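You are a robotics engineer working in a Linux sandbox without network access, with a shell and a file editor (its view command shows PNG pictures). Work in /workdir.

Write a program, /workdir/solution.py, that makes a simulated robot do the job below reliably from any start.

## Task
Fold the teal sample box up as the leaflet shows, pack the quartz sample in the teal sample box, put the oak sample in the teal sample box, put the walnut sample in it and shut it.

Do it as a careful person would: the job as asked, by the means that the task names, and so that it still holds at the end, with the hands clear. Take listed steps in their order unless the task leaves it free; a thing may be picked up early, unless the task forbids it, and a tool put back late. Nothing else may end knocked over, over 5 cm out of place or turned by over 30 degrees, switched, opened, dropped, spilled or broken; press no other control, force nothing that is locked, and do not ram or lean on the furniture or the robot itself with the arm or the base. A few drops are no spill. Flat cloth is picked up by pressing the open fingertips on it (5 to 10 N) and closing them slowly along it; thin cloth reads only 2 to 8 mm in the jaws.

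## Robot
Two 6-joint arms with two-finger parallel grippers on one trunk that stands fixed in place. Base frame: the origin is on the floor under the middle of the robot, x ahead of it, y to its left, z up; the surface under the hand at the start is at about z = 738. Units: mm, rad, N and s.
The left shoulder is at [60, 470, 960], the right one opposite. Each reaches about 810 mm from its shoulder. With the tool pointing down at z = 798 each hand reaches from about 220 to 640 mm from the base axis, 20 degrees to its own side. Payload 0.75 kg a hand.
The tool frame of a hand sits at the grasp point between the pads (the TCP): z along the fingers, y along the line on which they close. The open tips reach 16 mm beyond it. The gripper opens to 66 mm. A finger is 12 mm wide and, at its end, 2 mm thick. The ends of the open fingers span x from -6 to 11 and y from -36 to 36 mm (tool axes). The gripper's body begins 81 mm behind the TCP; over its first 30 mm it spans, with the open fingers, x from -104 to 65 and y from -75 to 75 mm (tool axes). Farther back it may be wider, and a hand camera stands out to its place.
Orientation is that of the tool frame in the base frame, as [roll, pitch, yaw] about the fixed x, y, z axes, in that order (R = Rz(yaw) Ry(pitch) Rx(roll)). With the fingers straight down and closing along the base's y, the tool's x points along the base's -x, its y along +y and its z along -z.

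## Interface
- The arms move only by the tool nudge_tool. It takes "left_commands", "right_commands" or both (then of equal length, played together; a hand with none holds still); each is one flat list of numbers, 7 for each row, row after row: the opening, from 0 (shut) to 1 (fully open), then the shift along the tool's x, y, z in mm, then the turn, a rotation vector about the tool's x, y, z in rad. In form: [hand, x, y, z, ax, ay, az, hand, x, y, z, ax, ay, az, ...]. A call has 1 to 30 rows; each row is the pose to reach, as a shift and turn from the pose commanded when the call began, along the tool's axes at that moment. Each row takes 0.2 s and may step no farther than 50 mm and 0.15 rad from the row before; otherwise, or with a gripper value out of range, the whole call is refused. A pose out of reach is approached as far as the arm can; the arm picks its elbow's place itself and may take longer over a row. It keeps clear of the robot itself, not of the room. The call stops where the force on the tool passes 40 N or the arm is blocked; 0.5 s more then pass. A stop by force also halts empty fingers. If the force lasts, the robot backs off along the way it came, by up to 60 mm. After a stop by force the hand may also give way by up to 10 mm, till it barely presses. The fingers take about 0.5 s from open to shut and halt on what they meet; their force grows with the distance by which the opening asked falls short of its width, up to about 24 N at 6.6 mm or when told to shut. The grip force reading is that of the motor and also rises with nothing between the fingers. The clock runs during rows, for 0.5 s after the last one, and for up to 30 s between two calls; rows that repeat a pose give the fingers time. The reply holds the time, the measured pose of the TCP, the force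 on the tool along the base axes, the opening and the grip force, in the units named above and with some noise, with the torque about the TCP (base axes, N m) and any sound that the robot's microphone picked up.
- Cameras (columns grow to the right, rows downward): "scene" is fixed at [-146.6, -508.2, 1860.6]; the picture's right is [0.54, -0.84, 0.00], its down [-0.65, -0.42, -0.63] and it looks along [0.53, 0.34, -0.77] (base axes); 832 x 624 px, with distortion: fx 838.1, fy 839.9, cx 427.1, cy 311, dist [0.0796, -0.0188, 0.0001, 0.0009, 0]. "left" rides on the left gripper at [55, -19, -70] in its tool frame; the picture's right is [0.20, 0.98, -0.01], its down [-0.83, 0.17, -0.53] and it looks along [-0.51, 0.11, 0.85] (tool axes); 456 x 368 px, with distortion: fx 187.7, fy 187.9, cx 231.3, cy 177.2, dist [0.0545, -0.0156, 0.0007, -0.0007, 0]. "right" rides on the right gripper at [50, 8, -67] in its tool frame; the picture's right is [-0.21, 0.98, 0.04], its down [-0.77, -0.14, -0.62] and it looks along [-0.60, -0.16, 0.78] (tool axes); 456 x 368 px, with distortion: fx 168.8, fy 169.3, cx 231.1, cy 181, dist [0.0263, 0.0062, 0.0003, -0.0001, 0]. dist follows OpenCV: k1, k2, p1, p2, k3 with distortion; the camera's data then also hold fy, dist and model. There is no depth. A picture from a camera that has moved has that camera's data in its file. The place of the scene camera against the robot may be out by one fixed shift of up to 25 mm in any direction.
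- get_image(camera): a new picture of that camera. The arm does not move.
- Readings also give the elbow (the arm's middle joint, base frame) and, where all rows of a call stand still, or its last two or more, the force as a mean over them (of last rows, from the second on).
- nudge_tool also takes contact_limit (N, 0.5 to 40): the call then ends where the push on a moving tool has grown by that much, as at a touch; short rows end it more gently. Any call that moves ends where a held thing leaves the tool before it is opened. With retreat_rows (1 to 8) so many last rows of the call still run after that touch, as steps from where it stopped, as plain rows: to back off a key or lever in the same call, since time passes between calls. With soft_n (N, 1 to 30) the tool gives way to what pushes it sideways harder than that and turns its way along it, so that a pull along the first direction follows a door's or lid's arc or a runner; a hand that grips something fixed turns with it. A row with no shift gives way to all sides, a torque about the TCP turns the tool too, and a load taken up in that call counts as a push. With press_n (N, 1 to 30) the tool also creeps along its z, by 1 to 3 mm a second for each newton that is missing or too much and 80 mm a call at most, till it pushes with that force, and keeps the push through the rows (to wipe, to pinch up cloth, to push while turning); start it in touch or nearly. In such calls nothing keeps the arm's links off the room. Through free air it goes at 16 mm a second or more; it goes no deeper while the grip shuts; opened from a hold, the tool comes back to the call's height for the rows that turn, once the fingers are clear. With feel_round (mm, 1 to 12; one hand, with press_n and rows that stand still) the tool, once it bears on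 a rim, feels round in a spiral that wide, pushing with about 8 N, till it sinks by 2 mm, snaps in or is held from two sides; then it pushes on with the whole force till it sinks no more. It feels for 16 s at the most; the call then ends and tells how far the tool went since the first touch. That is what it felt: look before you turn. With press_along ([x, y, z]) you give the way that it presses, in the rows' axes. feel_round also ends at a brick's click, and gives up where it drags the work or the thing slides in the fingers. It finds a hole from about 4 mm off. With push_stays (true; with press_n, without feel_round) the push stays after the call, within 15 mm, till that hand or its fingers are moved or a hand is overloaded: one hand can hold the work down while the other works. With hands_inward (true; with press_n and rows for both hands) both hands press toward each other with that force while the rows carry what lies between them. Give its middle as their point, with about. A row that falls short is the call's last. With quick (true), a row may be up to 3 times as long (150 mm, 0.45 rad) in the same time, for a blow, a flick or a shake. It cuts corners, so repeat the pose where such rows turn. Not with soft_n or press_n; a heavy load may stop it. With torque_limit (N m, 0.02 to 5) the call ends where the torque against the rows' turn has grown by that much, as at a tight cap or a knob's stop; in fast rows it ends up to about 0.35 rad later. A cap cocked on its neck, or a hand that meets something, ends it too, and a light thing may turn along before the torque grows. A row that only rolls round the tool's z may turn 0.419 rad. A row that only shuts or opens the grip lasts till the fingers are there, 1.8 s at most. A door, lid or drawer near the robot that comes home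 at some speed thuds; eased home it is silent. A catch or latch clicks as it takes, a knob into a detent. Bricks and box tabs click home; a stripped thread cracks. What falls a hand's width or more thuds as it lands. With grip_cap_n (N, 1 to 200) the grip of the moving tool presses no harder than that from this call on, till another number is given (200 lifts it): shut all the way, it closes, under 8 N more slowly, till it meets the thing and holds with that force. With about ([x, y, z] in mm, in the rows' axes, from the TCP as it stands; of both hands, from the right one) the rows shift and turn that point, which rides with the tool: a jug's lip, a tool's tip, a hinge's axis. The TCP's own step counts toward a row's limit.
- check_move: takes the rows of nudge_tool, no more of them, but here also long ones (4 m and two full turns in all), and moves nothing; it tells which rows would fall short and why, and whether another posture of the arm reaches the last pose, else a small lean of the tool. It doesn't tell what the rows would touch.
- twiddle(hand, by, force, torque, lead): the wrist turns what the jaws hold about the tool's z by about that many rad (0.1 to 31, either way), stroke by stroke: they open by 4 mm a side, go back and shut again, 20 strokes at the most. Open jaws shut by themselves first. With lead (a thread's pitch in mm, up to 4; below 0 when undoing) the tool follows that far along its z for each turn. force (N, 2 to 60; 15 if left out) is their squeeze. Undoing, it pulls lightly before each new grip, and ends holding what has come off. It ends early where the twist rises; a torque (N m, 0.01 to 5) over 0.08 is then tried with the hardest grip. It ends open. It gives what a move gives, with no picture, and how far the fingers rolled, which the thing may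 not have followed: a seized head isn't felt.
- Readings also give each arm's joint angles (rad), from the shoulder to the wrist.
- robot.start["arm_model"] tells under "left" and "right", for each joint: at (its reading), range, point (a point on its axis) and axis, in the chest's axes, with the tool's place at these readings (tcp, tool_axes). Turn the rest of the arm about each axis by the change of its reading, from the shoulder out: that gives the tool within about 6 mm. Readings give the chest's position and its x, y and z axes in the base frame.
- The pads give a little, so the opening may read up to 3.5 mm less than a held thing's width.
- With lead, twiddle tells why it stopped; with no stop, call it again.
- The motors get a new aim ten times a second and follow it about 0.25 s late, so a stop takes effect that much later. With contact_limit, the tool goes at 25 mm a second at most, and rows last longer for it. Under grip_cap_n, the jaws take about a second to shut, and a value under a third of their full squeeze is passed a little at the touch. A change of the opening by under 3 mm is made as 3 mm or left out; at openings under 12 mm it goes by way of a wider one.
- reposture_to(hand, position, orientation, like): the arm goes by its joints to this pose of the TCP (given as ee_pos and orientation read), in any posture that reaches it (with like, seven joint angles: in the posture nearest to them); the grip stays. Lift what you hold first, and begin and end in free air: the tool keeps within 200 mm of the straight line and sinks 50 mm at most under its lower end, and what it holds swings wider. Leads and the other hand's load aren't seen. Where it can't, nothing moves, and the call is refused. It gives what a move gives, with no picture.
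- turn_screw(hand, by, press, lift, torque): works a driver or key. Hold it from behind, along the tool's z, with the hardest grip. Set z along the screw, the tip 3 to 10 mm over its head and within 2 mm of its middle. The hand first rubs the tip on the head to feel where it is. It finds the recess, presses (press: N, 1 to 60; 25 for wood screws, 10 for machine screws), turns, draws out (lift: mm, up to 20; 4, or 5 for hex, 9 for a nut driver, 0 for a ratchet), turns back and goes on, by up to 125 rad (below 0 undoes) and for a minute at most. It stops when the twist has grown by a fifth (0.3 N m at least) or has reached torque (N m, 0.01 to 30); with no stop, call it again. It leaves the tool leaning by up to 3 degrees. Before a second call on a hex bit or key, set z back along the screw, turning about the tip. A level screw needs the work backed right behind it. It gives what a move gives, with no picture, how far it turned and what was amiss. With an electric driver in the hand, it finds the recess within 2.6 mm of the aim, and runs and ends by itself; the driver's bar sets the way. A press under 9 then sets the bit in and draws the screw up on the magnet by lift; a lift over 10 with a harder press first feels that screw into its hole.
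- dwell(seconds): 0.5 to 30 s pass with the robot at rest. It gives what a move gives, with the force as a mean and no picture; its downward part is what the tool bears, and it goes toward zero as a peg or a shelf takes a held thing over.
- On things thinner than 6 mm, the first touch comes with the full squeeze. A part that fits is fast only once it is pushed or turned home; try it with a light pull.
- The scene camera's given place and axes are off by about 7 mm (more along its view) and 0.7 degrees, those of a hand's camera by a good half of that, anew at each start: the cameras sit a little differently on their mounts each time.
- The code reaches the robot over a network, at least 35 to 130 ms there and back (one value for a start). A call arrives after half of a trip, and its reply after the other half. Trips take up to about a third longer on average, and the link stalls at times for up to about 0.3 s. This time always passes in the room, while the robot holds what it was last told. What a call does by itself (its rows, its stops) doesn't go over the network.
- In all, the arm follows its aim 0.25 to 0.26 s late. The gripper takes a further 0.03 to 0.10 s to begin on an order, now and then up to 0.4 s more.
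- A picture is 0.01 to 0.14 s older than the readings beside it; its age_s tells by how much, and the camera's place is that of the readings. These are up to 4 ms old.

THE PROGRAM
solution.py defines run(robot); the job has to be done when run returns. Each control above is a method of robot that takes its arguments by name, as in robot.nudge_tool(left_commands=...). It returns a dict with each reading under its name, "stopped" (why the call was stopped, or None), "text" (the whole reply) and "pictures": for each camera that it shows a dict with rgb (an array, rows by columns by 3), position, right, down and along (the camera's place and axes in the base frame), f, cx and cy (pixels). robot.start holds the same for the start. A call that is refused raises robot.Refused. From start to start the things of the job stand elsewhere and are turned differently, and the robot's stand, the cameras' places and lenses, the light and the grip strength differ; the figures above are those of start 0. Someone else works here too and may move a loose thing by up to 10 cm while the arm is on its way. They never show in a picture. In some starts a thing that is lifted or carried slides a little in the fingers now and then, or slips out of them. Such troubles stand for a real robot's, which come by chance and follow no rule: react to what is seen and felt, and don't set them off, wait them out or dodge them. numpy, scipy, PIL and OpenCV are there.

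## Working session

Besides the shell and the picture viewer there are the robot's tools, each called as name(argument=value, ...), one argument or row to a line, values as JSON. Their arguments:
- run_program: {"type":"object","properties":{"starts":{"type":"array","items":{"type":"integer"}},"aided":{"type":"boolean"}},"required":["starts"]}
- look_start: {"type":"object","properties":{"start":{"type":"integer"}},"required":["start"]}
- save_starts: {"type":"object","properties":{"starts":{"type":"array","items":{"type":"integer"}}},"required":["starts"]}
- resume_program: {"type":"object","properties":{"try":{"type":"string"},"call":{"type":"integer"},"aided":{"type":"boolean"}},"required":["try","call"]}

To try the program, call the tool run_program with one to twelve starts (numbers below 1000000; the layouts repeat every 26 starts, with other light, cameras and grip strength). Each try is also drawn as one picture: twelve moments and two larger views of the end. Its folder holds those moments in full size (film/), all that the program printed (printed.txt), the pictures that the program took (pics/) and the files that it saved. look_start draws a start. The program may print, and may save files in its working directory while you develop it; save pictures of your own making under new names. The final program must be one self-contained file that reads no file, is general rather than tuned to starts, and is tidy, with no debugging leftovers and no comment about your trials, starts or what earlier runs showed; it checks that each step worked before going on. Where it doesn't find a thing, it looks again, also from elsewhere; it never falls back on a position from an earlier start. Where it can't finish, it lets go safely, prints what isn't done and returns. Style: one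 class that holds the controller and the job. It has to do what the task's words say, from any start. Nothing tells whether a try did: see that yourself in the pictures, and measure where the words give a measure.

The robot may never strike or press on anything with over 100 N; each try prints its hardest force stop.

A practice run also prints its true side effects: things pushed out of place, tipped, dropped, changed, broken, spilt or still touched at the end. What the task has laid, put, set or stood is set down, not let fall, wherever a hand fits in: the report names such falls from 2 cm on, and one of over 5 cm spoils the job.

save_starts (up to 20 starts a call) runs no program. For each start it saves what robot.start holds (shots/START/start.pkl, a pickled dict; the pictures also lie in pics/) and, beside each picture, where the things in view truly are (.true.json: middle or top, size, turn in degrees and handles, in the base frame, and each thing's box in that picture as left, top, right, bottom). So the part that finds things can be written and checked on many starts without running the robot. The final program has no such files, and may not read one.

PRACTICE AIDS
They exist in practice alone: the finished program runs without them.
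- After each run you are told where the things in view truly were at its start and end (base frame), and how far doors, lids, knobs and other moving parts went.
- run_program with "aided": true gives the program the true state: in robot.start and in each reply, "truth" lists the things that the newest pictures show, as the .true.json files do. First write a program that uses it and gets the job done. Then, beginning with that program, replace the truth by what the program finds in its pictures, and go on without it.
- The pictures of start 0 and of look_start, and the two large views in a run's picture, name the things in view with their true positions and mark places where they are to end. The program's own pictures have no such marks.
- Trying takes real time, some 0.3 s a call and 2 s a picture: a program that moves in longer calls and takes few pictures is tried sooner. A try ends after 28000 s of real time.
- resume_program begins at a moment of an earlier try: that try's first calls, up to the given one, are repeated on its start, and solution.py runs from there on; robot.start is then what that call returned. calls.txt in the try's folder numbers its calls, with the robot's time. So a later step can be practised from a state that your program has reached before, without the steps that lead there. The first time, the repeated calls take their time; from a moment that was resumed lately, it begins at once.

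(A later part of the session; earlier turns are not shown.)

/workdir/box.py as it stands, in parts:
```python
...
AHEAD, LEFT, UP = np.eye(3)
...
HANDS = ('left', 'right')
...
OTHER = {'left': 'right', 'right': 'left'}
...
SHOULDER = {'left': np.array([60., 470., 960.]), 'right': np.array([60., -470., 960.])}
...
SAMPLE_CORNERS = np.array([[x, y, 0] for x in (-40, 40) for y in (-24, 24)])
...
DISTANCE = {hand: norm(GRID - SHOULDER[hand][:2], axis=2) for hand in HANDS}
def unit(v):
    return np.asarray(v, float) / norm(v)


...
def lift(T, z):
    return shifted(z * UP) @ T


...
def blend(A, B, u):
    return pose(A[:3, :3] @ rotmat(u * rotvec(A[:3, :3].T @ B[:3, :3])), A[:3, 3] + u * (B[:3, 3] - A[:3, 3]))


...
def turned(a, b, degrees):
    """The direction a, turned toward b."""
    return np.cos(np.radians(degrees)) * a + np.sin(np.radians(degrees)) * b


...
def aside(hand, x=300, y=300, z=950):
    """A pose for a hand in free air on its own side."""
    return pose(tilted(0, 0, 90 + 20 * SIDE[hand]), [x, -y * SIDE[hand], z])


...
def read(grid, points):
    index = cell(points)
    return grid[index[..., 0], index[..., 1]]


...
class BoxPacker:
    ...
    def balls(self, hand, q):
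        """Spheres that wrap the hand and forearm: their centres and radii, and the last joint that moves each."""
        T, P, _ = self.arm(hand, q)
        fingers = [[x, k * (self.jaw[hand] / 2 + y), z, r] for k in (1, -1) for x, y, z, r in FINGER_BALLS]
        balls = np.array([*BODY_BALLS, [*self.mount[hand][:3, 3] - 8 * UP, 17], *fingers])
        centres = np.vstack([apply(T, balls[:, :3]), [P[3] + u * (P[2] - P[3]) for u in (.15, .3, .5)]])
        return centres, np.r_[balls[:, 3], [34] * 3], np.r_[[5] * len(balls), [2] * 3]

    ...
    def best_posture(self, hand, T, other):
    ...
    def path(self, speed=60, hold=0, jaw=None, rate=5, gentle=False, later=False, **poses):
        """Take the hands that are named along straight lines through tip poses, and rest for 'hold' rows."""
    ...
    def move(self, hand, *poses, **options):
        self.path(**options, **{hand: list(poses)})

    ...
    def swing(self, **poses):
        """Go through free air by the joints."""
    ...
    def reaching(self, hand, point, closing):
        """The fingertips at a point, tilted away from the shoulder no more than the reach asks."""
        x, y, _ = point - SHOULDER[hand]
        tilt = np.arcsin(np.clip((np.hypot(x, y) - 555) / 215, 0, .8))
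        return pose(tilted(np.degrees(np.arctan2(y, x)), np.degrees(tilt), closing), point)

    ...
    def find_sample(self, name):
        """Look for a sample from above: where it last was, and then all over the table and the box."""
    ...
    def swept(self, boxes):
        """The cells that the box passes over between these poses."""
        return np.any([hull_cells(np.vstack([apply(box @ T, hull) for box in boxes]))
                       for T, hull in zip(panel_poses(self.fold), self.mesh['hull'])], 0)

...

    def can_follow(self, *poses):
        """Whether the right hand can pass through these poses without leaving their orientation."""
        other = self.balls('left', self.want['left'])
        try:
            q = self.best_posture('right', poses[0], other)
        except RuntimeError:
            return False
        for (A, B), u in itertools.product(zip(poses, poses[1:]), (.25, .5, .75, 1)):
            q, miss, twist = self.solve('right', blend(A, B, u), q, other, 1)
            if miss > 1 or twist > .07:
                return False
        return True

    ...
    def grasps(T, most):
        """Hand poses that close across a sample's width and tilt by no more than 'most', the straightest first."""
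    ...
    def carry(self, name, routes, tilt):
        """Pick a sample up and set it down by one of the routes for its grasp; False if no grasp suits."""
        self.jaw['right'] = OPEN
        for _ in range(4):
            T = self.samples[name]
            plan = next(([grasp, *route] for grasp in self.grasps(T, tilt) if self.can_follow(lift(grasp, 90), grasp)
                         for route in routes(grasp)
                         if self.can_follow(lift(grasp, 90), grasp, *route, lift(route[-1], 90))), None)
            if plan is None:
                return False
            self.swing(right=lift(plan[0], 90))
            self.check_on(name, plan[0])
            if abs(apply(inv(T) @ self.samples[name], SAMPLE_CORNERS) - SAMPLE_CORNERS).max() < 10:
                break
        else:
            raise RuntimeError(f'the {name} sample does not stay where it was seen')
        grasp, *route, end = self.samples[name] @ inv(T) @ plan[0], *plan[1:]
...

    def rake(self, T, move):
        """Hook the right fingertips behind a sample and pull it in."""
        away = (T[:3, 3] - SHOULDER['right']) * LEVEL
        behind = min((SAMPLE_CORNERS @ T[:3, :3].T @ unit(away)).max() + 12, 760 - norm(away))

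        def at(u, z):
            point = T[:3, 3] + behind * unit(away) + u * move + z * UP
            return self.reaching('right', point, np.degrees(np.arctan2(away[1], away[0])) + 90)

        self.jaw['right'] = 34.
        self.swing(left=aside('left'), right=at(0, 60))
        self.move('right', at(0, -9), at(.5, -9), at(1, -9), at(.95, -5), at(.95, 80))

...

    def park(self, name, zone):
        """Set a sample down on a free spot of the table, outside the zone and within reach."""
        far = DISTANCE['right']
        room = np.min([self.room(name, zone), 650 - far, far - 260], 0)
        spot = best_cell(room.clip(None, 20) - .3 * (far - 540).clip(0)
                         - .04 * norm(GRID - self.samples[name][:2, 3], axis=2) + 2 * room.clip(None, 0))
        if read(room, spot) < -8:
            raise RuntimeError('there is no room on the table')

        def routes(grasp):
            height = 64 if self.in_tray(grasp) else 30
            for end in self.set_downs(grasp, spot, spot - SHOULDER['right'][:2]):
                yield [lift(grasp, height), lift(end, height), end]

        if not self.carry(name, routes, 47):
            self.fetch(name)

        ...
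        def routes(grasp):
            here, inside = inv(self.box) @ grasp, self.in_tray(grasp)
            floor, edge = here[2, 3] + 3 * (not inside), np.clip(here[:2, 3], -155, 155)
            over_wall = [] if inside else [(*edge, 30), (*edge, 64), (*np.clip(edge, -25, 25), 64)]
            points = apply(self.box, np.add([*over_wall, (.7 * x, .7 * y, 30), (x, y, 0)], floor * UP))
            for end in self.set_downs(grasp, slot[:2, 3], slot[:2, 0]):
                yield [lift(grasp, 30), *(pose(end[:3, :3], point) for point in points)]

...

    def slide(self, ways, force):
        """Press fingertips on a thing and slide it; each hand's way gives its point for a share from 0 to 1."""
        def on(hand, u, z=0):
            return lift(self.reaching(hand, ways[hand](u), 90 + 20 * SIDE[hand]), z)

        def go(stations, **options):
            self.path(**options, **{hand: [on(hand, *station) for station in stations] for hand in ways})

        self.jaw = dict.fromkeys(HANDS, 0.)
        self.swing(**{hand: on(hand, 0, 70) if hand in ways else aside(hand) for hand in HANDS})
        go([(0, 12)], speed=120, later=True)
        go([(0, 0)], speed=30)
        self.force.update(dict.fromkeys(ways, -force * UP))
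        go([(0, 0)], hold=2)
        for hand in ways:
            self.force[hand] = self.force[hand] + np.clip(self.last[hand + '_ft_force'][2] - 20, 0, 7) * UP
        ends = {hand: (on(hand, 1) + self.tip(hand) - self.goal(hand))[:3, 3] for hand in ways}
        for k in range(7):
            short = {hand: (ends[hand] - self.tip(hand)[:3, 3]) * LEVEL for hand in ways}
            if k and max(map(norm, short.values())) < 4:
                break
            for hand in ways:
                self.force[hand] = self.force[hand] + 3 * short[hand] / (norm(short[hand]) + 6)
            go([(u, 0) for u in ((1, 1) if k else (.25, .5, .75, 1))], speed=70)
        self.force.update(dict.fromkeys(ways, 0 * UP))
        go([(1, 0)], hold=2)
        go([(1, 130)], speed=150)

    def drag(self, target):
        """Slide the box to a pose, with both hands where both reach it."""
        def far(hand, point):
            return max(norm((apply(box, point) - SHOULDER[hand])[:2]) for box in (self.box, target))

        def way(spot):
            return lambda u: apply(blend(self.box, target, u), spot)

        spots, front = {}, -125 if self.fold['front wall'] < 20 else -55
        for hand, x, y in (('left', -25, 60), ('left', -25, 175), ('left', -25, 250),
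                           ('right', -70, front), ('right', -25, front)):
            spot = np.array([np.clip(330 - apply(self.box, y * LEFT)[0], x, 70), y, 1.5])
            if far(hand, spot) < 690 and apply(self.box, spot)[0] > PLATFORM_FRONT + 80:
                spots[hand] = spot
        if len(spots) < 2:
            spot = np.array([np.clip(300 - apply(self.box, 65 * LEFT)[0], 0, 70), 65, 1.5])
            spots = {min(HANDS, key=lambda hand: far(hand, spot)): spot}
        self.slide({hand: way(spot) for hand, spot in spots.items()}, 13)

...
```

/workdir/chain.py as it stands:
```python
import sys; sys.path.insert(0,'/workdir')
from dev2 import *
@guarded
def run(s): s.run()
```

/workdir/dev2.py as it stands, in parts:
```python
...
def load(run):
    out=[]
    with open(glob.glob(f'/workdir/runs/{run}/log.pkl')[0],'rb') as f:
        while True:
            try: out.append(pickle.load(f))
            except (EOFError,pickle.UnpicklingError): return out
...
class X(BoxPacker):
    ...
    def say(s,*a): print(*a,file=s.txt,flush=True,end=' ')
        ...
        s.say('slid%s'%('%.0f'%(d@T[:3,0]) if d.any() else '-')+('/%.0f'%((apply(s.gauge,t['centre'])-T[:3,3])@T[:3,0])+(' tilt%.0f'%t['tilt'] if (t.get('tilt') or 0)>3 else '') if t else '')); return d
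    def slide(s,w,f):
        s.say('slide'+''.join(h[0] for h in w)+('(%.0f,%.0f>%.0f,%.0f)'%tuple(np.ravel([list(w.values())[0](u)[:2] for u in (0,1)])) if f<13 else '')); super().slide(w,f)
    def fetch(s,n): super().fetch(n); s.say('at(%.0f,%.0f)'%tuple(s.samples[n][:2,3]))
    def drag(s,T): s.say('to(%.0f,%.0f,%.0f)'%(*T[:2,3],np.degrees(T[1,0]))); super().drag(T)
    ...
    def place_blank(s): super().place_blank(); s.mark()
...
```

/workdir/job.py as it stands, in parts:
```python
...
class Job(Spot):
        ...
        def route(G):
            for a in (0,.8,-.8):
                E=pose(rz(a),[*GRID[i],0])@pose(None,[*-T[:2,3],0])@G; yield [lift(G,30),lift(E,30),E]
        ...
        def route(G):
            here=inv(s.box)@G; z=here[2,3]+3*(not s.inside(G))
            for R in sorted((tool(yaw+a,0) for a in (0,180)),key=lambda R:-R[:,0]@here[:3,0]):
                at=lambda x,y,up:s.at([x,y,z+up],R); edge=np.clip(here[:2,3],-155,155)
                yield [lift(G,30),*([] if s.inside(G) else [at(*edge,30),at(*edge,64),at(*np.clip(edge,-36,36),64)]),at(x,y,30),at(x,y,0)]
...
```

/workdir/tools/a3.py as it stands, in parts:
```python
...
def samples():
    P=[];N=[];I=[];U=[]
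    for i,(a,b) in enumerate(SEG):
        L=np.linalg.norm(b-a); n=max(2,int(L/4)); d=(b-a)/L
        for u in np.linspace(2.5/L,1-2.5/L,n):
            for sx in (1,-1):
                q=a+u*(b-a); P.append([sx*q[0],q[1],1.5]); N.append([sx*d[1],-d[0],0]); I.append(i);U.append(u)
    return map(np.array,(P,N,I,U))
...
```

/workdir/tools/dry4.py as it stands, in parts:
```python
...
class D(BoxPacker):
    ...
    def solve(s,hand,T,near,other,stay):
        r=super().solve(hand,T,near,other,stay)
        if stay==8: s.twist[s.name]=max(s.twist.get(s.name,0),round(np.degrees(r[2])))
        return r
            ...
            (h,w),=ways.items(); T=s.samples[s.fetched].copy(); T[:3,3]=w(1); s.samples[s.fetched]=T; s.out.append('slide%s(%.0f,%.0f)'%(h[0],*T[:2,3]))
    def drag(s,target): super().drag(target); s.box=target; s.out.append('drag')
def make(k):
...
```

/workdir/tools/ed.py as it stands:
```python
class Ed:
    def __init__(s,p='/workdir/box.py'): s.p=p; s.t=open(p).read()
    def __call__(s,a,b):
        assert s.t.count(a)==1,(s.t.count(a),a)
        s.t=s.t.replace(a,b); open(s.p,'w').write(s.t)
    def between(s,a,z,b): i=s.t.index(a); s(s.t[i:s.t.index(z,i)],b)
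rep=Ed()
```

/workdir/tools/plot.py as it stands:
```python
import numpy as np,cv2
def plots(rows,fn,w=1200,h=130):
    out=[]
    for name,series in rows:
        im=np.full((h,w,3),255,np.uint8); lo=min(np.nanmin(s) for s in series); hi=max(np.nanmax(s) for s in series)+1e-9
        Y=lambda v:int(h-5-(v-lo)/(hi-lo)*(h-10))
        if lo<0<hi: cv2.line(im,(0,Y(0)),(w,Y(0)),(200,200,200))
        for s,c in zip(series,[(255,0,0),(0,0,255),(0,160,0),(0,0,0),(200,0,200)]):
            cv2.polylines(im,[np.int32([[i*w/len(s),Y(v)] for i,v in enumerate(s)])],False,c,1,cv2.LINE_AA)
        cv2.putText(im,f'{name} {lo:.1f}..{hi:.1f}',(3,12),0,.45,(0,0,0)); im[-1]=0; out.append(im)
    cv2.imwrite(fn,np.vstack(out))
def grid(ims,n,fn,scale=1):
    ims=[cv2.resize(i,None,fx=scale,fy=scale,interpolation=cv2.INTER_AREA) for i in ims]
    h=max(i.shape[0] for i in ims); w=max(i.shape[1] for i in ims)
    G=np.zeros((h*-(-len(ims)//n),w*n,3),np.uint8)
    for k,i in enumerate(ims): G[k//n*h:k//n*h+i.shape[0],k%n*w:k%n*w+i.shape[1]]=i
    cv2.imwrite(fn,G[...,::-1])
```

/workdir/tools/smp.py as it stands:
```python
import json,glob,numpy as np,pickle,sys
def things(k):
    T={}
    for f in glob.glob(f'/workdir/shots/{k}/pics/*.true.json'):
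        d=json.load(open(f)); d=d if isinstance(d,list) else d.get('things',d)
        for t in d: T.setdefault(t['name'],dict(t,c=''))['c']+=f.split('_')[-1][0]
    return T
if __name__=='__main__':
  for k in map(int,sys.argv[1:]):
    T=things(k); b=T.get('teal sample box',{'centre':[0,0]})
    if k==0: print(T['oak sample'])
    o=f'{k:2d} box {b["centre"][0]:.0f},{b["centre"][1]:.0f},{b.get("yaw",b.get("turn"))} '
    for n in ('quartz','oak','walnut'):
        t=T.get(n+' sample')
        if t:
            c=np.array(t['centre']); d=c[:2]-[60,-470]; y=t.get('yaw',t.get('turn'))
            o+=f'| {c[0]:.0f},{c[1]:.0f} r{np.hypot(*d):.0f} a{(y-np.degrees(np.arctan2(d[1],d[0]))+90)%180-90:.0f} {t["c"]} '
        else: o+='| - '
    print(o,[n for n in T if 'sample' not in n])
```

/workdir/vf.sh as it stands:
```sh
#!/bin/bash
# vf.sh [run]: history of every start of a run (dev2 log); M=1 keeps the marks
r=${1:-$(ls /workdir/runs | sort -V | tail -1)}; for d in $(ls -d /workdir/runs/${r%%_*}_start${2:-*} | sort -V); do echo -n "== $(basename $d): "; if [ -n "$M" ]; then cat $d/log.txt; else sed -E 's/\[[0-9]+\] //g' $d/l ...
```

resume_program(
  try="095_start217",
  call=54,
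  aided=true,
)

```text
start 217: the program ran to its end; ended at 232 s after 95 calls; force stops 0; side effects: none; picture: runs/098_start217/film.png
truly, at the start (base frame, mm): teal sample box middle [308.0, 167.0, 751.0], turned 36.0 degrees; quartz sample middle [620.0, 169.0, 760.0], turned -53.0 degrees; teal sample box inside top [307.0, 169.0, 753.0], turned 36.0 degrees; oak sample middle [551.0, 63.0, 760.0], turned 109.0 degrees; walnut sample middle [479.0, -87.0, 760.0], turned -51.0 degrees; teal sample box left front ear middle [285.0, -1.0, 751.0], turned to -0.0 degrees (shut 90.0, open 0.0); teal sample box inner wall middle [413.0, 22.0, 751.0], turned to 0.0 degrees (shut 90.0, open 0.0); teal sample box wall top middle [396.0, 45.0, 751.0], turned to -0.0 degrees (shut 90.0, open 0.0); teal sample box front wall middle [379.0, 68.0, 751.0], turned to -0.0 degrees (shut 90.0, open 0.0); teal sample box right side middle [402.0, 236.0, 751.0], turned to 0.0 degrees (shut 90.0, open 0.0); teal sample box right back ear middle [331.0, 335.0, 751.0], turned to 0.0 degrees (shut 90.0, open 0.0); teal sample box left side middle [213.0, 98.0, 751.0], turned to 0.0 degrees (shut 90.0, open 0.0); teal sample box back wall middle [236.0, 266.0, 751.0], turned to -0.0 degrees (shut 90.0, open 0.0); teal sample box right front ear middle [474.0, 137.0, 751.0], turned to -0.0 degrees (shut 90.0, open 0.0); teal sample box right lid wing middle [252.0, 427.0, 751.0], turned to 0.0 degrees (shut 90.0, open 0.0); leaflet middle [628.0, 448.0, 882.0], turned -41.0 degrees
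truly, at the end (base frame, mm): teal sample box middle [308.0, 167.0, 751.0], turned 36.0 degrees; quartz sample middle [634.0, 55.0, 760.0], turned -54.0 degrees; teal sample box inside top [307.0, 169.0, 753.0], turned 36.0 degrees; oak sample middle [591.0, -14.0, 760.0], turned 113.0 degrees; teal sample box right back ear middle [331.0, 335.0, 751.0], turned to 0.0 degrees (shut 90.0, open 0.0); teal sample box inner wall middle [413.0, 22.0, 751.0], turned to 0.0 degrees (shut 90.0, open 0.0); teal sample box right front ear middle [474.0, 137.0, 751.0], turned to -0.0 degrees (shut 90.0, open 0.0); teal sample box back wall middle [236.0, 266.0, 751.0], turned to -0.0 degrees (shut 90.0, open 0.0); teal sample box wall top middle [396.0, 45.0, 751.0], turned to -0.0 degrees (shut 90.0, open 0.0); teal sample box right side middle [402.0, 236.0, 751.0], turned to 0.0 degrees (shut 90.0, open 0.0); teal sample box front wall middle [379.0, 68.0, 751.0], turned to -0.0 degrees (shut 90.0, open 0.0); teal sample box right lid wing middle [252.0, 427.0, 751.0], turned to 0.0 degrees (shut 90.0, open 0.0); teal sample box lid middle [167.0, 361.0, 751.0], turned to 0.0 degrees (shut 90.0, open 0.0); teal sample box left back ear middle [141.0, 197.0, 751.0], turned to 0.0 degrees (shut 90.0, open 0.0); teal sample box left side middle [213.0, 98.0, 751.0], turned to 0.0 degrees (shut 90.0, open 0.0); teal sample box left front ear middle [285.0, -1.0, 751.0], turned to -0.0 degrees (shut 90.0, open 0.0)
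truly, parts that move: teal sample box left front ear turns from 90 (shut) to 0 (open) degrees: -0 at the start, -0 to -0 on the way, -0 at the end; teal sample box inner wall turns from 90 (shut) to 0 (open) degrees: 0 at the start, 0 to 0 on the way, 0 at the end; teal sample box wall top turns from 90 (shut) to 0 (open) degrees: -0 at the start, -0 to -0 on the way, -0 at the end; teal sample box front wall turns from 90 (shut) to 0 (open) degrees: -0 at the start, -0 to -0 on the way, -0 at the end; teal sample box right side turns from 90 (shut) to 0 (open) degrees: 0 at the start, 0 to 0 on the way, 0 at the end; teal sample box right back ear turns from 90 (shut) to 0 (open) degrees: 0 at the start, 0 to 0 on the way, 0 at the end; teal sample box left side turns from 90 (shut) to 0 (open) degrees: 0 at the start, 0 to 0 on the way, 0 at the end; teal sample box back wall turns from 90 (shut) to 0 (open) degrees: -0 at the start, -0 to -0 on the way, -0 at the end
```

```bash
cd /workdir && M=1 ./vf.sh
```

```text
== 098_start217: slidel(550,63>600,20) (7 oak moved 60) put [-5.  3.] <15 ! rake: the right hand cannot reach [619.  45. 758.]> oak r727 a66 120 -> [0. 0.] [22]
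 slidel(595,23>620,15) put [-18.   4.] <38 ! rake: the right hand cannot reach [624.  39. 758.]> oak r730 a67 140 -> [0. 0.] [45]
 slidel(602,19>580,-30) put [23. 49.] <66 ! rake: the right hand cannot reach [625.  39. 758.]> oak r730 a67 140 -> [0. 0.] [73]
 slidel(620,169>620,10) (80 quartz moved 115) (80 oak moved 35) put [13. 45.] <88 ! rake: the right hand cannot reach [621.  43. 758.]> quartz r777 a84 100 -> [0. 0.] [95]
 END 95 
```

```bash
cd /workdir/tools && cat > e.py <<'EOF'
from ed import rep
rep.between("    def rake(self, T, move):","    def park(self, name, zone):",'''    def pushes(self, name):
        """The ways to push a sample nearer to the right shoulder, each as (cost, hand, first pose, last pose)."""
        T, room = self.samples[name], self.room(name, self.swept([self.box]))
        for hand, azimuth, length in itertools.product(HANDS, range(0, 360, 10), (40, 70, 100, 130)):
            way, (x, y, _) = turned(AHEAD, LEFT, azimuth), T[:3, 3] - SHOULDER[hand]
            behind = (SAMPLE_CORNERS @ T[:3, :3].T @ way).max() + 12
            track, ends = (T[:3, 3] + np.outer(stations, way)
                           for stations in (np.linspace(0, length, 5)[1:], (-behind, length - 30)))
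            far = read(DISTANCE[hand], ends).max()
            spare = min(*read(room, track) + [22, 15, 8, 0], read(room, ends[0]) + 55, 0)
            gain = read(DISTANCE['right'], T[:3, 3]) - max(read(DISTANCE['right'], track[-1]), 540)
            if far < 748:
                yield (.2 * length + .3 * far - gain - 5 * spare, hand,
                       *(self.reaching(hand, end - 9 * UP, np.degrees(np.arctan2(y, x)) + 90) for end in ends))

    def fetch(self, name):
        """Push a sample that the right jaws cannot grasp toward them, with a hand that gets behind it."""
        self.jaw = dict.fromkeys(HANDS, 0.)
        self.swing(**{hand: aside(hand) for hand in HANDS})
        for _, hand, start, end in sorted(self.pushes(name), key=lambda option: option[0])[:60]:
            if self.can_follow(hand, lift(start, 60), start, end):
                back = blend(end, start, .08)
                self.swing(**{hand: lift(start, 60)})
                self.move(hand, start, end, lift(back, 4), lift(back, 130))
                self.swing(**{hand: aside(hand)})
                return self.find_sample(name)
        raise RuntimeError(f'no hand gets behind the {name} sample')

''')
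rep.between("    def can_follow(self, *poses):","            if miss > 1 or twist",'''    def can_follow(self, hand, *poses):
        """Whether a hand can pass through these poses without leaving their orientation."""
        other = self.balls(OTHER[hand], self.want[OTHER[hand]])
        try:
            q = self.best_posture(hand, poses[0], other)
        except RuntimeError:
            return False
        for (A, B), u in itertools.product(zip(poses, poses[1:]), (.25, .5, .75, 1)):
            q, miss, twist = self.solve(hand, blend(A, B, u), q, other, 1)
''')
rep.between("            plan = next(([grasp, *route]","            if plan is None:",'''            grasps = (grasp for grasp in self.grasps(T, tilt) if self.can_follow('right', lift(grasp, 90), grasp))
            plan = next(([grasp, *route] for grasp in grasps for route in routes(grasp)
                         if self.can_follow('right', lift(grasp, 90), grasp, *route, lift(route[-1], 90))), None)
''')
rep('''    def slide(self, ways, force):
        """Press fingertips on a thing and slide it;''','''    def slide(self, ways):
        """Press fingertips on the card and slide it;''')
rep("dict.fromkeys(ways, -force * UP)","dict.fromkeys(ways, -13 * UP)")
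rep("for hand, spot in spots.items()}, 13)","for hand, spot in spots.items()})")
from ed import Ed
d=Ed('/workdir/dev2.py')
d.between("    def slide(s,w,f):","    def fetch","    def slide(s,w): s.say('slide'+''.join(h[0] for h in w)); super().slide(w)\n")
d("def fetch(s,n): super().fetch(n);","def fetch(s,n): s.say('fetch(%.0f,%.0f)'%tuple(s.samples[n][:2,3]),[(h[0],*np.int32(A[:2,3]).tolist(),*np.int32(B[:2,3]).tolist()) for c,h,A,B in sorted(s.pushes(n),key=lambda o:o[0])[:1]]); super().fetch(n);")
d=Ed('/workdir/tools/dry4.py')
d.between("    def fetch(s,n)","    def drag(s,target)","""    def can_follow(s,h,*P): s.followed=h,P; return super().can_follow(h,*P)
    def fetch(s,n):
        super().fetch(n); h,P=s.followed; T=s.samples[n].copy(); T[:2,3]=P[2][:2,3]+30*unit((P[2]-P[1])[:2,3]); s.samples[n]=T; s.out.append('push%s(%.0f,%.0f)'%(h[0],*T[:2,3]))
""")
EOF
python3 e.py; ls /tmp/first.pkl && python3 dry4.py 217 225 2>&1 | cut -c1-700; cd ..; cat > solution.py <<'EOF'
import sys; sys.path.insert(0,'/workdir')
from dev2 import *
@guarded
def run(s):
    s.place_blank()
EOF
```

```text
/tmp/first.pkl
217 15 s parkw (570,-285 t0) parko pushl(466,-38) parko (629,-191 t11) parkq pushl(555,56) parkq pushl(471,-43) parkq (673,-286 t20) drag put_iq (437,-77 t20) put_io (477,-147 t10) put_iw (408,-151 t0) <The box is folded, packed and shut.> 
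  leaf {} twist {'Ls': 10, 'Rs': 14, 'Lfe': 12, 'Lbe': 17, 'lift_': 10}
225 12 s parko (515,-315 t0) parkq (595,-405 t0) parkw pushl(531,-15) parkw (613,-246 t20) drag put_iq (422,-97 t0) put_io (465,-164 t0) put_iw (395,-171 t0) <The box is folded, packed and shut.> 
  leaf {'parkw': 19} twist {'Ls': 10, 'Rs': 12, 'Lfe': 16, 'Lbe': 20, 'lift_': 14}
```

```bash
cd /workdir && cp chain.py solution.py
```

```text
(no output)
```

run_program(
  starts=[217,52,50,271],
  aided=true,
)

```text
start 217: the program ran to its end; ended at 1449 s after 862 calls; force stops 0; side effects: none; picture: runs/099_start217/film.png
truly, at the start (base frame, mm): teal sample box middle [308.0, 167.0, 751.0], turned 36.0 degrees; quartz sample middle [620.0, 169.0, 760.0], turned -53.0 degrees; teal sample box inside top [307.0, 169.0, 753.0], turned 36.0 degrees; oak sample middle [551.0, 63.0, 760.0], turned 109.0 degrees; walnut sample middle [479.0, -87.0, 760.0], turned -51.0 degrees; teal sample box left front ear middle [285.0, -1.0, 751.0], turned to -0.0 degrees (shut 90.0, open 0.0); teal sample box inner wall middle [413.0, 22.0, 751.0], turned to 0.0 degrees (shut 90.0, open 0.0); teal sample box wall top middle [396.0, 45.0, 751.0], turned to -0.0 degrees (shut 90.0, open 0.0); teal sample box front wall middle [379.0, 68.0, 751.0], turned to -0.0 degrees (shut 90.0, open 0.0); teal sample box right side middle [402.0, 236.0, 751.0], turned to 0.0 degrees (shut 90.0, open 0.0); teal sample box right back ear middle [331.0, 335.0, 751.0], turned to 0.0 degrees (shut 90.0, open 0.0); teal sample box left side middle [213.0, 98.0, 751.0], turned to 0.0 degrees (shut 90.0, open 0.0); teal sample box back wall middle [236.0, 266.0, 751.0], turned to -0.0 degrees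 (shut 90.0, open 0.0); teal sample box right front ear middle [474.0, 137.0, 751.0], turned to -0.0 degrees (shut 90.0, open 0.0); teal sample box right lid wing middle [252.0, 427.0, 751.0], turned to 0.0 degrees (shut 90.0, open 0.0); leaflet middle [628.0, 448.0, 882.0], turned -41.0 degrees
truly, at the end (base frame, mm): teal sample box middle [432.0, -104.0, 751.0], turned 5.0 degrees; teal sample box inside top [432.0, -102.0, 753.0], turned 5.0 degrees; teal sample box wall top middle [440.0, -197.0, 802.0], turned to 94.4 degrees (shut 90.0, open 0.0); teal sample box front wall middle [441.0, -201.0, 777.0], turned to 89.5 degrees (shut 90.0, open 0.0); teal sample box lid flap middle [440.0, -189.0, 779.0], turned to 86.7 degrees (shut 90.0, open 0.0); teal sample box inner wall middle [440.0, -193.0, 776.0], turned to 84.8 degrees (shut 90.0, open 0.0); teal sample box left side middle [341.0, -112.0, 777.0], turned to 91.4 degrees (shut 90.0, open 0.0); teal sample box left lid wing middle [345.0, -108.0, 781.0], turned to 90.5 degrees (shut 90.0, open 0.0); teal sample box lid middle [431.0, -97.0, 801.0], turned to 93.0 degrees (shut 90.0, open 0.0); teal sample box right lid wing middle [516.0, -93.0, 781.0], turned to 96.8 degrees (shut 90.0, open 0.0); teal sample box right side middle [523.0, -96.0, 777.0], turned to 91.0 degrees (shut 90.0, open 0.0); teal sample box back wall middle [423.0, -7.0, 777.0], turned to 87.6 degrees (shut 90.0, open 0.0)
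truly, parts that move: teal sample box left front ear turns from 90 (shut) to 0 (open) degrees: -0 at the start, -69 to 167.4 on the way, 89.6 at the end; teal sample box inner wall turns from 90 (shut) to 0 (open) degrees: 0 at the start, -0.5 to 110 on the way, 84.8 at the end; teal sample box wall top turns from 90 (shut) to 0 (open) degrees: -0 at the start, -0 to 97 on the way, 94.4 at the end; teal sample box front wall turns from 90 (shut) to 0 (open) degrees: -0 at the start, -0 to 90.5 on the way, 89.5 at the end; teal sample box right side turns from 90 (shut) to 0 (open) degrees: 0 at the start, 0 to 157.2 on the way, 91 at the end; teal sample box right back ear turns from 90 (shut) to 0 (open) degrees: 0 at the start, -66.3 to 172 on the way, 89.5 at the end; teal sample box left side turns from 90 (shut) to 0 (open) degrees: 0 at the start, 0 to 158.1 on the way, 91.4 at the end; teal sample box back wall turns from 90 (shut) to 0 (open) degrees: -0 at the start, -2.6 to 90.5 on the way, 87.6 at the end

start 52: the program ran to its end; ended at 1595 s after 924 calls; force stops 1, the hardest at 40 N; side effects: none; picture: runs/099_start52/film.png
truly, at the start (base frame, mm): teal sample box middle [457.0, 114.0, 735.0], turned 7.0 degrees; quartz sample middle [500.0, -186.0, 743.0], turned 19.0 degrees; teal sample box inside top [457.0, 116.0, 736.0], turned 7.0 degrees; oak sample middle [684.0, -160.0, 743.0], turned -41.0 degrees; walnut sample middle [654.0, -267.0, 743.0], turned -167.0 degrees; teal sample box left side middle [341.0, 101.0, 735.0], turned to 0.0 degrees (shut 90.0, open 0.0); teal sample box left back ear middle [327.0, 222.0, 735.0], turned to 0.0 degrees (shut 90.0, open 0.0); teal sample box left front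 ear middle [355.0, -21.0, 735.0], turned to -0.0 degrees (shut 90.0, open 0.0); teal sample box back wall middle [443.0, 236.0, 735.0], turned to -0.0 degrees (shut 90.0, open 0.0); teal sample box front wall middle [471.0, -7.0, 735.0], turned to -0.0 degrees (shut 90.0, open 0.0); teal sample box wall top middle [474.0, -36.0, 735.0], turned to -0.0 degrees (shut 90.0, open 0.0); teal sample box left lid wing middle [323.0, 343.0, 735.0], turned to 0.0 degrees (shut 90.0, open 0.0); teal sample box inner wall middle [478.0, -64.0, 735.0], turned to 0.0 degrees (shut 90.0, open 0.0); teal sample box right side middle [574.0, 128.0, 735.0], turned to 0.0 degrees (shut 90.0, open 0.0); teal sample box lid middle [430.0, 352.0, 735.0], turned to 0.0 degrees (shut 90.0, open 0.0); teal sample box right back ear middle [560.0, 249.0, 735.0], turned to 0.0 degrees (shut 90.0, open 0.0)
truly, at the end (base frame, mm): teal sample box inside top [428.0, -101.0, 736.0], turned -2.0 degrees; teal sample box wall top middle [425.0, -196.0, 786.0], turned to 83.7 degrees (shut 90.0, open 0.0); teal sample box front wall middle [425.0, -200.0, 760.0], turned to 89.5 degrees (shut 90.0, open 0.0); teal sample box lid flap middle [425.0, -188.0, 764.0], turned to 87.0 degrees (shut 90.0, open 0.0); teal sample box inner wall middle [425.0, -193.0, 761.0], turned to 95.4 degrees (shut 90.0, open 0.0); teal sample box left lid wing middle [342.0, -96.0, 765.0], turned to 90.1 degrees (shut 90.0, open 0.0); teal sample box left side middle [338.0, -99.0, 760.0], turned to 91.4 degrees (shut 90.0, open 0.0); teal sample box lid middle [429.0, -96.0, 785.0], turned to 92.7 degrees (shut 90.0, open 0.0); teal sample box right side middle [520.0, -106.0, 760.0], turned to 89.5 degrees (shut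 90.0, open 0.0); teal sample box back wall middle [432.0, -5.0, 760.0], turned to 87.6 degrees (shut 90.0, open 0.0)
truly, parts that move: teal sample box left side turns from 90 (shut) to 0 (open) degrees: 0 at the start, 0 to 149.9 on the way, 91.4 at the end; teal sample box left back ear turns from 90 (shut) to 0 (open) degrees: 0 at the start, -40.5 to 172 on the way, 90.3 at the end; teal sample box left front ear turns from 90 (shut) to 0 (open) degrees: -0 at the start, -40.5 to 172 on the way, 89.6 at the end; teal sample box back wall turns from 90 (shut) to 0 (open) degrees: -0 at the start, -5 to 90.6 on the way, 87.6 at the end; teal sample box front wall turns from 90 (shut) to 0 (open) degrees: -0 at the start, -0 to 90.8 on the way, 89.5 at the end; teal sample box wall top turns from 90 (shut) to 0 (open) degrees: -0 at the start, -0 to 98.1 on the way, 83.7 at the end; teal sample box left lid wing turns from 90 (shut) to 0 (open) degrees: 0 at the start, 0 to 172 on the way, 90.1 at the end; teal sample box inner wall turns from 90 (shut) to 0 (open) degrees: 0 at the start, -1.6 to 111.9 on the way, 95.4 at the end

start 50: the program ran to its end; ended at 127 s after 84 calls; force stops 0; side effects: none; picture: runs/099_start50/film.png
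truly, at the start (base frame, mm): teal sample box middle [470.0, 239.0, 732.0], turned 32.0 degrees; quartz sample middle [536.0, -40.0, 741.0], turned -118.0 degrees; teal sample box inside top [469.0, 240.0, 734.0], turned 32.0 degrees; oak sample middle [379.0, -46.0, 741.0], turned -31.0 degrees; walnut sample middle [598.0, -129.0, 741.0], turned 114.0 degrees; teal sample box left side middle [370.0, 176.0, 732.0], turned to 0.0 degrees (shut 90.0, open 0.0); teal sample box left back ear middle [306.0, 279.0, 732.0], turned to 0.0 degrees (shut 90.0, open 0.0); teal sample box back wall middle [404.0, 342.0, 732.0], turned to -0.0 degrees (shut 90.0, open 0.0); teal sample box left front ear middle [436.0, 73.0, 732.0], turned to -0.0 degrees (shut 90.0, open 0.0); teal sample box front wall middle [535.0, 135.0, 732.0], turned to -0.0 degrees (shut 90.0, open 0.0); teal sample box left lid wing middle [249.0, 387.0, 732.0], turned to 0.0 degrees (shut 90.0, open 0.0); teal sample box wall top middle [550.0, 111.0, 732.0], turned to -0.0 degrees (shut 90.0, open 0.0); teal sample box right side middle [569.0, 301.0, 732.0], turned to 0.0 degrees (shut 90.0, open 0.0); teal sample box lid middle [342.0, 441.0, 732.0], turned to 0.0 degrees (shut 90.0, open 0.0); teal sample box inner wall middle [565.0, 87.0, 732.0], turned to 0.0 degrees (shut 90.0, open 0.0); teal sample box right back ear middle [503.0, 404.0, 732.0], turned to 0.0 degrees (shut 90.0, open 0.0)
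truly, at the end (base frame, mm): teal sample box middle [470.0, 239.0, 732.0], turned 32.0 degrees; quartz sample middle [536.0, -40.0, 741.0], turned -118.0 degrees; teal sample box inside top [469.0, 240.0, 734.0], turned 32.0 degrees; oak sample middle [379.0, -318.0, 741.0], turned 25.0 degrees; walnut sample middle [595.0, -122.0, 755.0], turned 92.0 degrees; teal sample box right lid wing middle [431.0, 501.0, 732.0], turned to 0.0 degrees (shut 90.0, open 0.0); teal sample box lid flap middle [282.0, 536.0, 732.0], turned to 0.0 degrees (shut 90.0, open 0.0); teal sample box lid middle [342.0, 441.0, 732.0], turned to 0.0 degrees (shut 90.0, open 0.0); teal sample box right back ear middle [503.0, 404.0, 732.0], turned to 0.0 degrees (shut 90.0, open 0.0); teal sample box left lid wing middle [249.0, 387.0, 732.0], turned to 0.0 degrees (shut 90.0, open 0.0); teal sample box back wall middle [404.0, 342.0, 732.0], turned to -0.0 degrees (shut 90.0, open 0.0); teal sample box left back ear middle [306.0, 279.0, 732.0], turned to 0.0 degrees (shut 90.0, open 0.0); teal sample box right side middle [569.0, 301.0, 732.0], turned to 0.0 degrees (shut 90.0, open 0.0); teal sample box left side middle [370.0, 176.0, 732.0], turned to 0.0 degrees (shut 90.0, open 0.0)
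truly, parts that move: teal sample box left side turns from 90 (shut) to 0 (open) degrees: 0 at the start, 0 to 0 on the way, 0 at the end; teal sample box left back ear turns from 90 (shut) to 0 (open) degrees: 0 at the start, 0 to 0 on the way, 0 at the end; teal sample box back wall turns from 90 (shut) to 0 (open) degrees: -0 at the start, -0 to -0 on the way, -0 at the end; teal sample box left front ear turns from 90 (shut) to 0 (open) degrees: -0 at the start, -0 to -0 on the way, -0 at the end; teal sample box front wall turns from 90 (shut) to 0 (open) degrees: -0 at the start, -0 to -0 on the way, -0 at the end; teal sample box left lid wing turns from 90 (shut) to 0 (open) degrees: 0 at the start, 0 to 0 on the way, 0 at the end; teal sample box wall top turns from 90 (shut) to 0 (open) degrees: -0 at the start, -0 to -0 on the way, -0 at the end; teal sample box right side turns from 90 (shut) to 0 (open) degrees: 0 at the start, 0 to 0 on the way, 0 at the end

start 271: the program ran to its end; ended at 1337 s after 807 calls; force stops 1, the hardest at 40 N; side effects: none; picture: runs/099_start271/film.png
truly, at the start (base frame, mm): teal sample box middle [407.0, 274.0, 735.0], turned 7.0 degrees; quartz sample middle [484.0, 23.0, 743.0], turned 35.0 degrees; teal sample box inside top [407.0, 276.0, 736.0], turned 7.0 degrees; oak sample middle [391.0, -136.0, 743.0], turned -1.0 degrees; walnut sample middle [328.0, -30.0, 743.0], turned 46.0 degrees; teal sample box back wall middle [392.0, 396.0, 735.0], turned to -0.0 degrees (shut 90.0, open 0.0); teal sample box left back ear middle [276.0, 381.0, 735.0], turned to 0.0 degrees (shut 90.0, open 0.0); teal sample box left side middle [291.0, 260.0, 735.0], turned to 0.0 degrees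 (shut 90.0, open 0.0); teal sample box inner wall middle [429.0, 96.0, 735.0], turned to 0.0 degrees (shut 90.0, open 0.0); teal sample box right back ear middle [509.0, 410.0, 735.0], turned to 0.0 degrees (shut 90.0, open 0.0); teal sample box right side middle [524.0, 289.0, 735.0], turned to 0.0 degrees (shut 90.0, open 0.0); teal sample box wall top middle [426.0, 124.0, 735.0], turned to -0.0 degrees (shut 90.0, open 0.0); teal sample box left front ear middle [306.0, 138.0, 735.0], turned to -0.0 degrees (shut 90.0, open 0.0); teal sample box lid middle [378.0, 512.0, 735.0], turned to 0.0 degrees (shut 90.0, open 0.0); teal sample box front wall middle [422.0, 153.0, 735.0], turned to -0.0 degrees (shut 90.0, open 0.0); teal sample box left lid wing middle [271.0, 502.0, 735.0], turned to 0.0 degrees (shut 90.0, open 0.0)
truly, at the end (base frame, mm): teal sample box inside top [423.0, -98.0, 736.0], turned 0.0 degrees; teal sample box wall top middle [424.0, -194.0, 786.0], turned to 88.5 degrees (shut 90.0, open 0.0); teal sample box front wall middle [424.0, -197.0, 760.0], turned to 89.4 degrees (shut 90.0, open 0.0); teal sample box lid flap middle [424.0, -185.0, 764.0], turned to 87.2 degrees (shut 90.0, open 0.0); teal sample box inner wall middle [424.0, -190.0, 761.0], turned to 90.7 degrees (shut 90.0, open 0.0); teal sample box left lid wing middle [336.0, -97.0, 765.0], turned to 90.2 degrees (shut 90.0, open 0.0); teal sample box left side middle [332.0, -101.0, 760.0], turned to 91.4 degrees (shut 90.0, open 0.0); teal sample box lid middle [423.0, -93.0, 786.0], turned to 92.5 degrees (shut 90.0, open 0.0); teal sample box left back ear middle [360.0, -7.0, 759.0], turned to 89.5 degrees (shut 90.0, open 0.0); teal sample box right side middle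 [514.0, -99.0, 760.0], turned to 90.6 degrees (shut 90.0, open 0.0); teal sample box back wall middle [423.0, -2.0, 760.0], turned to 87.5 degrees (shut 90.0, open 0.0)
truly, parts that move: teal sample box back wall turns from 90 (shut) to 0 (open) degrees: -0 at the start, -4.9 to 90.5 on the way, 87.5 at the end; teal sample box left back ear turns from 90 (shut) to 0 (open) degrees: 0 at the start, -56.9 to 170.2 on the way, 89.5 at the end; teal sample box left side turns from 90 (shut) to 0 (open) degrees: 0 at the start, 0 to 154.6 on the way, 91.4 at the end; teal sample box inner wall turns from 90 (shut) to 0 (open) degrees: 0 at the start, -0.5 to 111.8 on the way, 90.7 at the end; teal sample box right back ear turns from 90 (shut) to 0 (open) degrees: 0 at the start, -65.9 to 171.4 on the way, 89.5 at the end; teal sample box right side turns from 90 (shut) to 0 (open) degrees: 0 at the start, 0 to 157.2 on the way, 90.6 at the end; teal sample box wall top turns from 90 (shut) to 0 (open) degrees: -0 at the start, -0.2 to 97.7 on the way, 88.5 at the end; teal sample box left front ear turns from 90 (shut) to 0 (open) degrees: -0 at the start, -57 to 164.3 on the way, 89.6 at the end
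```

```bash
cd /workdir && ./vf.sh
```

```text
== 099_start50: cal0.98 cal0.91 parko (20 oak moved 76) <22 ! park: no hold on the oak sample> parko slid1/0 parkw <52 ! park: no hold on the walnut sample> <84 ! Stopped: the walnut sample is not to be seen. Not done: lay out the flat box, fold the box up, pack the quartz sample, pack the oak sample, pack the w> END 84 
== 099_start52: cal0.88 cal0.90 parkq slid1/3 to(459,0,0) slidelr cal0.92 poke+28 Ls:87 to(419,0,0) slidelr drag: preRs:6/9 to(419,0,0) slidelr drag: poke+22 Rs:83 Rs:88 Rfe:85/88 Rfe:91 Lfe:85/88 Lfe:92/95 poke--0 fw?:0,wt0 poke+4 fw:42/45,wt9/6 (368 heard: click, click) roll_front:fw92,wt95/90 to(419,0,0) slidelr drag: Rbe:91 Lbe:86 Lbe:94 to(415,-105,0) slidelr drag: preRw:4 to(415,-105,0) slidelr drag: poke+16 Rw:94 to(434,-105,-3) slidelr drag: preLw:0/6 <596 ! fold flat: stopped in row 3 (right hand): the force on the tool passed its limit at 40 N> Lw?:5/9 poke-37 Lw?:35 to(415,-105,0) slidelr drag: Lw:94 poke+24 flap:56 lift_lid:bw16,0 raise_back:bw25/30,lid6/2 : put_inq slid0/1 put_inq: put_ino fetch(676,-162) [('r', 731, -152, 607, -174)] (792 oak moved 108) at(583,-109) put_ino: put_ino fetch(583,-109) [('r', 593, -51, 576, -148)] (811 oak moved 89) at(564,-195) put_ino: put_ino slid-1/0 put_ino: put_inw slid-1/-2 put_inw: tuck_lid:bw89,98/93,flap56/87 <924 ! The box is folded, packed and shut.> END 924 
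== 099_start217: cal1.00 cal0.98 parkw slid1/3 parko fetch(550,63) [('l', 577, 111, 499, -24)] (34 oak moved 142) at(480,-61) parko slid-1/1 parkq fetch(620,169) [('l', 644, 211, 570, 82)] (58 quartz moved 124) at(564,59) parkq fetch(564,59) [('l', 587, 87, 499, -17)] (66 quartz moved 109) at(515,-39) parkq slid-/2 to(454,40,18) slidelr to(449,60,18) slidelr cal0.99 to(419,35,15) slidelr drag: poke+23 Ls:90 to(419,-30,12) slidelr drag: preRs:10 Rs:86 Rs:92 Rfe:90 Lfe:86 poke+2 fw:50/44,wt4/8 to(419,-30,12) slidelr drag: (381 heard: click, click) roll_front:fw88,wt78/90 Rbe:90 Lbe:92 to(421,-105,3) slidelr drag: to(421,-105,3) slidelr drag: preRw:4 to(421,-105,3) slidelr drag: to(421,-105,3) slidelr drag: poke+17 Rw:98 preLw:4 poke-40 Lw?:39 to(421,-105,3) slidelr drag: Lw:95 poke+29 flap:56 lift_lid:bw18,0 raise_back:bw33/30,lid1/4 : put_inq slid-/2 put_inq: put_ino slid-2/2 put_ino: put_inw slid-0/3 put_inw: tuck_lid:bw89,110/93,flap56/87 <862 ! The box is folded, packed and shut.> END 862 
== 099_start271: cal0.96 cal0.91 parko (24 left tool) <25 ! park: stopped in row 5 (right hand): the held thing left the tool> parko slid0/1 parkw slid1/3 parkq slid-/2 to(419,0,0) slidelr to(419,0,0) slidelr cal0.94 poke+28 Ls:88 preRs:12 Rs:82 Rs:90 Rfe:89 Lfe:86 poke+3 fw:47,wt6 (326 heard: click, click) roll_front:fw90,wt92/90 Rbe:91 to(419,0,0) slidelr drag: Lbe:89 to(415,-105,0) slidelr <406 ! drag: stopped in row 5 (left hand): the force on the tool passed its limit at 40 N> drag?: to(415,-105,0) slidelr drag: preRw:4 poke+22 Rw:95 to(415,-105,0) slidelr drag: preLw:1/6 poke-42 Lw?:40 Lw:93 poke-33 flap?:33 flap:58 lift_lid:bw14/17,4/0,X+3 raise_back:bw26/30,lid8/3 : put_inq slid0/0 put_inq: put_ino slid-/1 put_ino: put_inw slid-0/1 put_inw: tuck_lid:bw88,98/92,flap58/87 <807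 ! The box is folded, packed and shut.> END 807 
```

```bash
cd /workdir/tools && python3 fe.py 099_start50 41 58; python3 - <<'EOF'
import sys; sys.path.insert(0,'/workdir')
from dev2 import *
from plot import grid
E=load('099_start50'); ims=[]
for e in E[1:]:
    if e['kind']=='move' and 44<=e['n']<=55:
        t=[t for t in e['r'].get('truth',[]) if t['name'].startswith('walnut')]
        R=Rotation.from_euler('xyz',e['r']['right_orientation']).as_matrix()
        print(e['n'],e['r']['right_gripper_width'],R[:,2].round(2).tolist(),R[:,1].round(2).tolist(),[{k:v for k,v in x.items() if k in('centre','yaw','tilt','size')} for x in t])
    if e['kind']=='pic' and e['n']>43 and e['cam']=='right': ims.append(e['r']['pictures']['right']['rgb'])
grid(ims[:3],3,'/workdir/pics/a.png',1)
EOF
```

```text
41  L(361 542 162|0 0 -0|P0 0 0 F0 1 -1 ft-6 -2 -1) R(376 -317 0|-2 -2 -1|P0 0 0 F4 2 -11 ft-4 -1 10) q=(534,-39,9 y-118) o=(377,-316,9 y25) w=(596,-128,9 y114) B=(469,240,32) 
42  R(376 -315 -0|-3 0 -2|P0 0 0 F3 0 -9 ft-4 0 9) 
43  R(379 -316 72|0 0 -1|P0 0 0 F-4 -3 18 ft0 0 -6) 
44  R(368 -321 103|0 0 -1|P0 0 0 F-6 -3 9 ft6 3 -4) 
46  R(593 -127 93|-1 0 -3|P0 0 0 F2 1 -1 ft-16 -6 2) 
47  R(601 -172 97|3 -5 -1|P0 0 0 F-6 -3 5 ft18 6 -3) 
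49  R(594 -125 95|0 2 -1|P0 0 0 F6 4 -5 ft-10 -6 2) 
50  R(597 -127 13|3 -1 1|P0 0 0 F-1 0 -7 ft13 6 5) w=(598,-127,15 y114) 
51  R(599 -126 12|5 0 6|P0 0 0 F4 3 -12 ft9 6 6) w=(600,-126,18 y113) 
52  R(594 -128 4|0 -1 -1|P0 0 0 F2 2 -8 ft-2 -2 5) w=(592,-121,23 y92) 
53  R(593 -128 3|-1 -1 -2|P0 0 0 F1 1 -6 ft-2 0 3) 
54  L(363 543 166|0 -1 -2|P0 0 0 F-1 1 4 ft-4 -1 -2) 
55  R(593 -156 141|0 0 1|P0 0 0 F-5 -3 5 ft3 1 -4) 
57  R(594 -156 143|0 0 3|P0 0 0 F-4 -3 3 ft1 0 -5) 
58  R(523 -175 214|0 0 -0|P0 0 0 F-2 -1 3 ft9 6 0) 
44 66.0 [0.03, -0.01, -1.0] [-0.47, 0.88, -0.02] [{'centre': [598.0, -129.0, 741.0], 'size': [80.0, 48.0, 20.0], 'yaw': 114.0, 'tilt': 0}]
46 66.0 [-0.04, 0.47, -0.88] [0.99, 0.13, 0.02] [{'centre': [598.0, -129.0, 741.0], 'size': [80.0, 48.0, 20.0], 'yaw': 114.0, 'tilt': 0}]
47 66.0 [-0.05, 0.46, -0.88] [0.99, 0.12, 0.0] [{'centre': [598.0, -129.0, 741.0], 'size': [80.0, 48.0, 20.0], 'yaw': 114.0, 'tilt': 0}]
49 66.0 [-0.04, 0.47, -0.88] [0.99, 0.13, 0.02] [{'centre': [598.0, -129.0, 741.0], 'size': [80.0, 48.0, 20.0], 'yaw': 114.0, 'tilt': 0}]
50 66.0 [0.02, 0.49, -0.87] [0.99, 0.08, 0.07] [{'centre': [600.0, -128.0, 747.0], 'size': [80.0, 48.0, 20.0], 'yaw': 114.0, 'tilt': 16}]
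51 66.0 [0.04, 0.49, -0.87] [0.99, 0.07, 0.08] [{'centre': [602.0, -127.0, 750.0], 'size': [80.0, 48.0, 20.0], 'yaw': 113.0, 'tilt': 24}]
52 19.0 [0.02, 0.49, -0.87] [1.0, 0.07, 0.06] [{'centre': [594.0, -122.0, 755.0], 'size': [80.0, 48.0, 20.0], 'yaw': 92.0, 'tilt': 88}]
53 31.2 [0.02, 0.48, -0.87] [1.0, 0.07, 0.06] [{'centre': [595.0, -122.0, 755.0], 'size': [80.0, 48.0, 20.0], 'yaw': 92.0, 'tilt': 90}]
54 31.2 [0.02, 0.48, -0.87] [1.0, 0.07, 0.06] [{'centre': [595.0, -122.0, 755.0], 'size': [80.0, 48.0, 20.0], 'yaw': 92.0, 'tilt': 90}]
55 31.2 [0.04, 0.49, -0.87] [1.0, 0.06, 0.07] [{'centre': [595.0, -122.0, 755.0], 'size': [80.0, 48.0, 20.0], 'yaw': 92.0, 'tilt': 90}]
```

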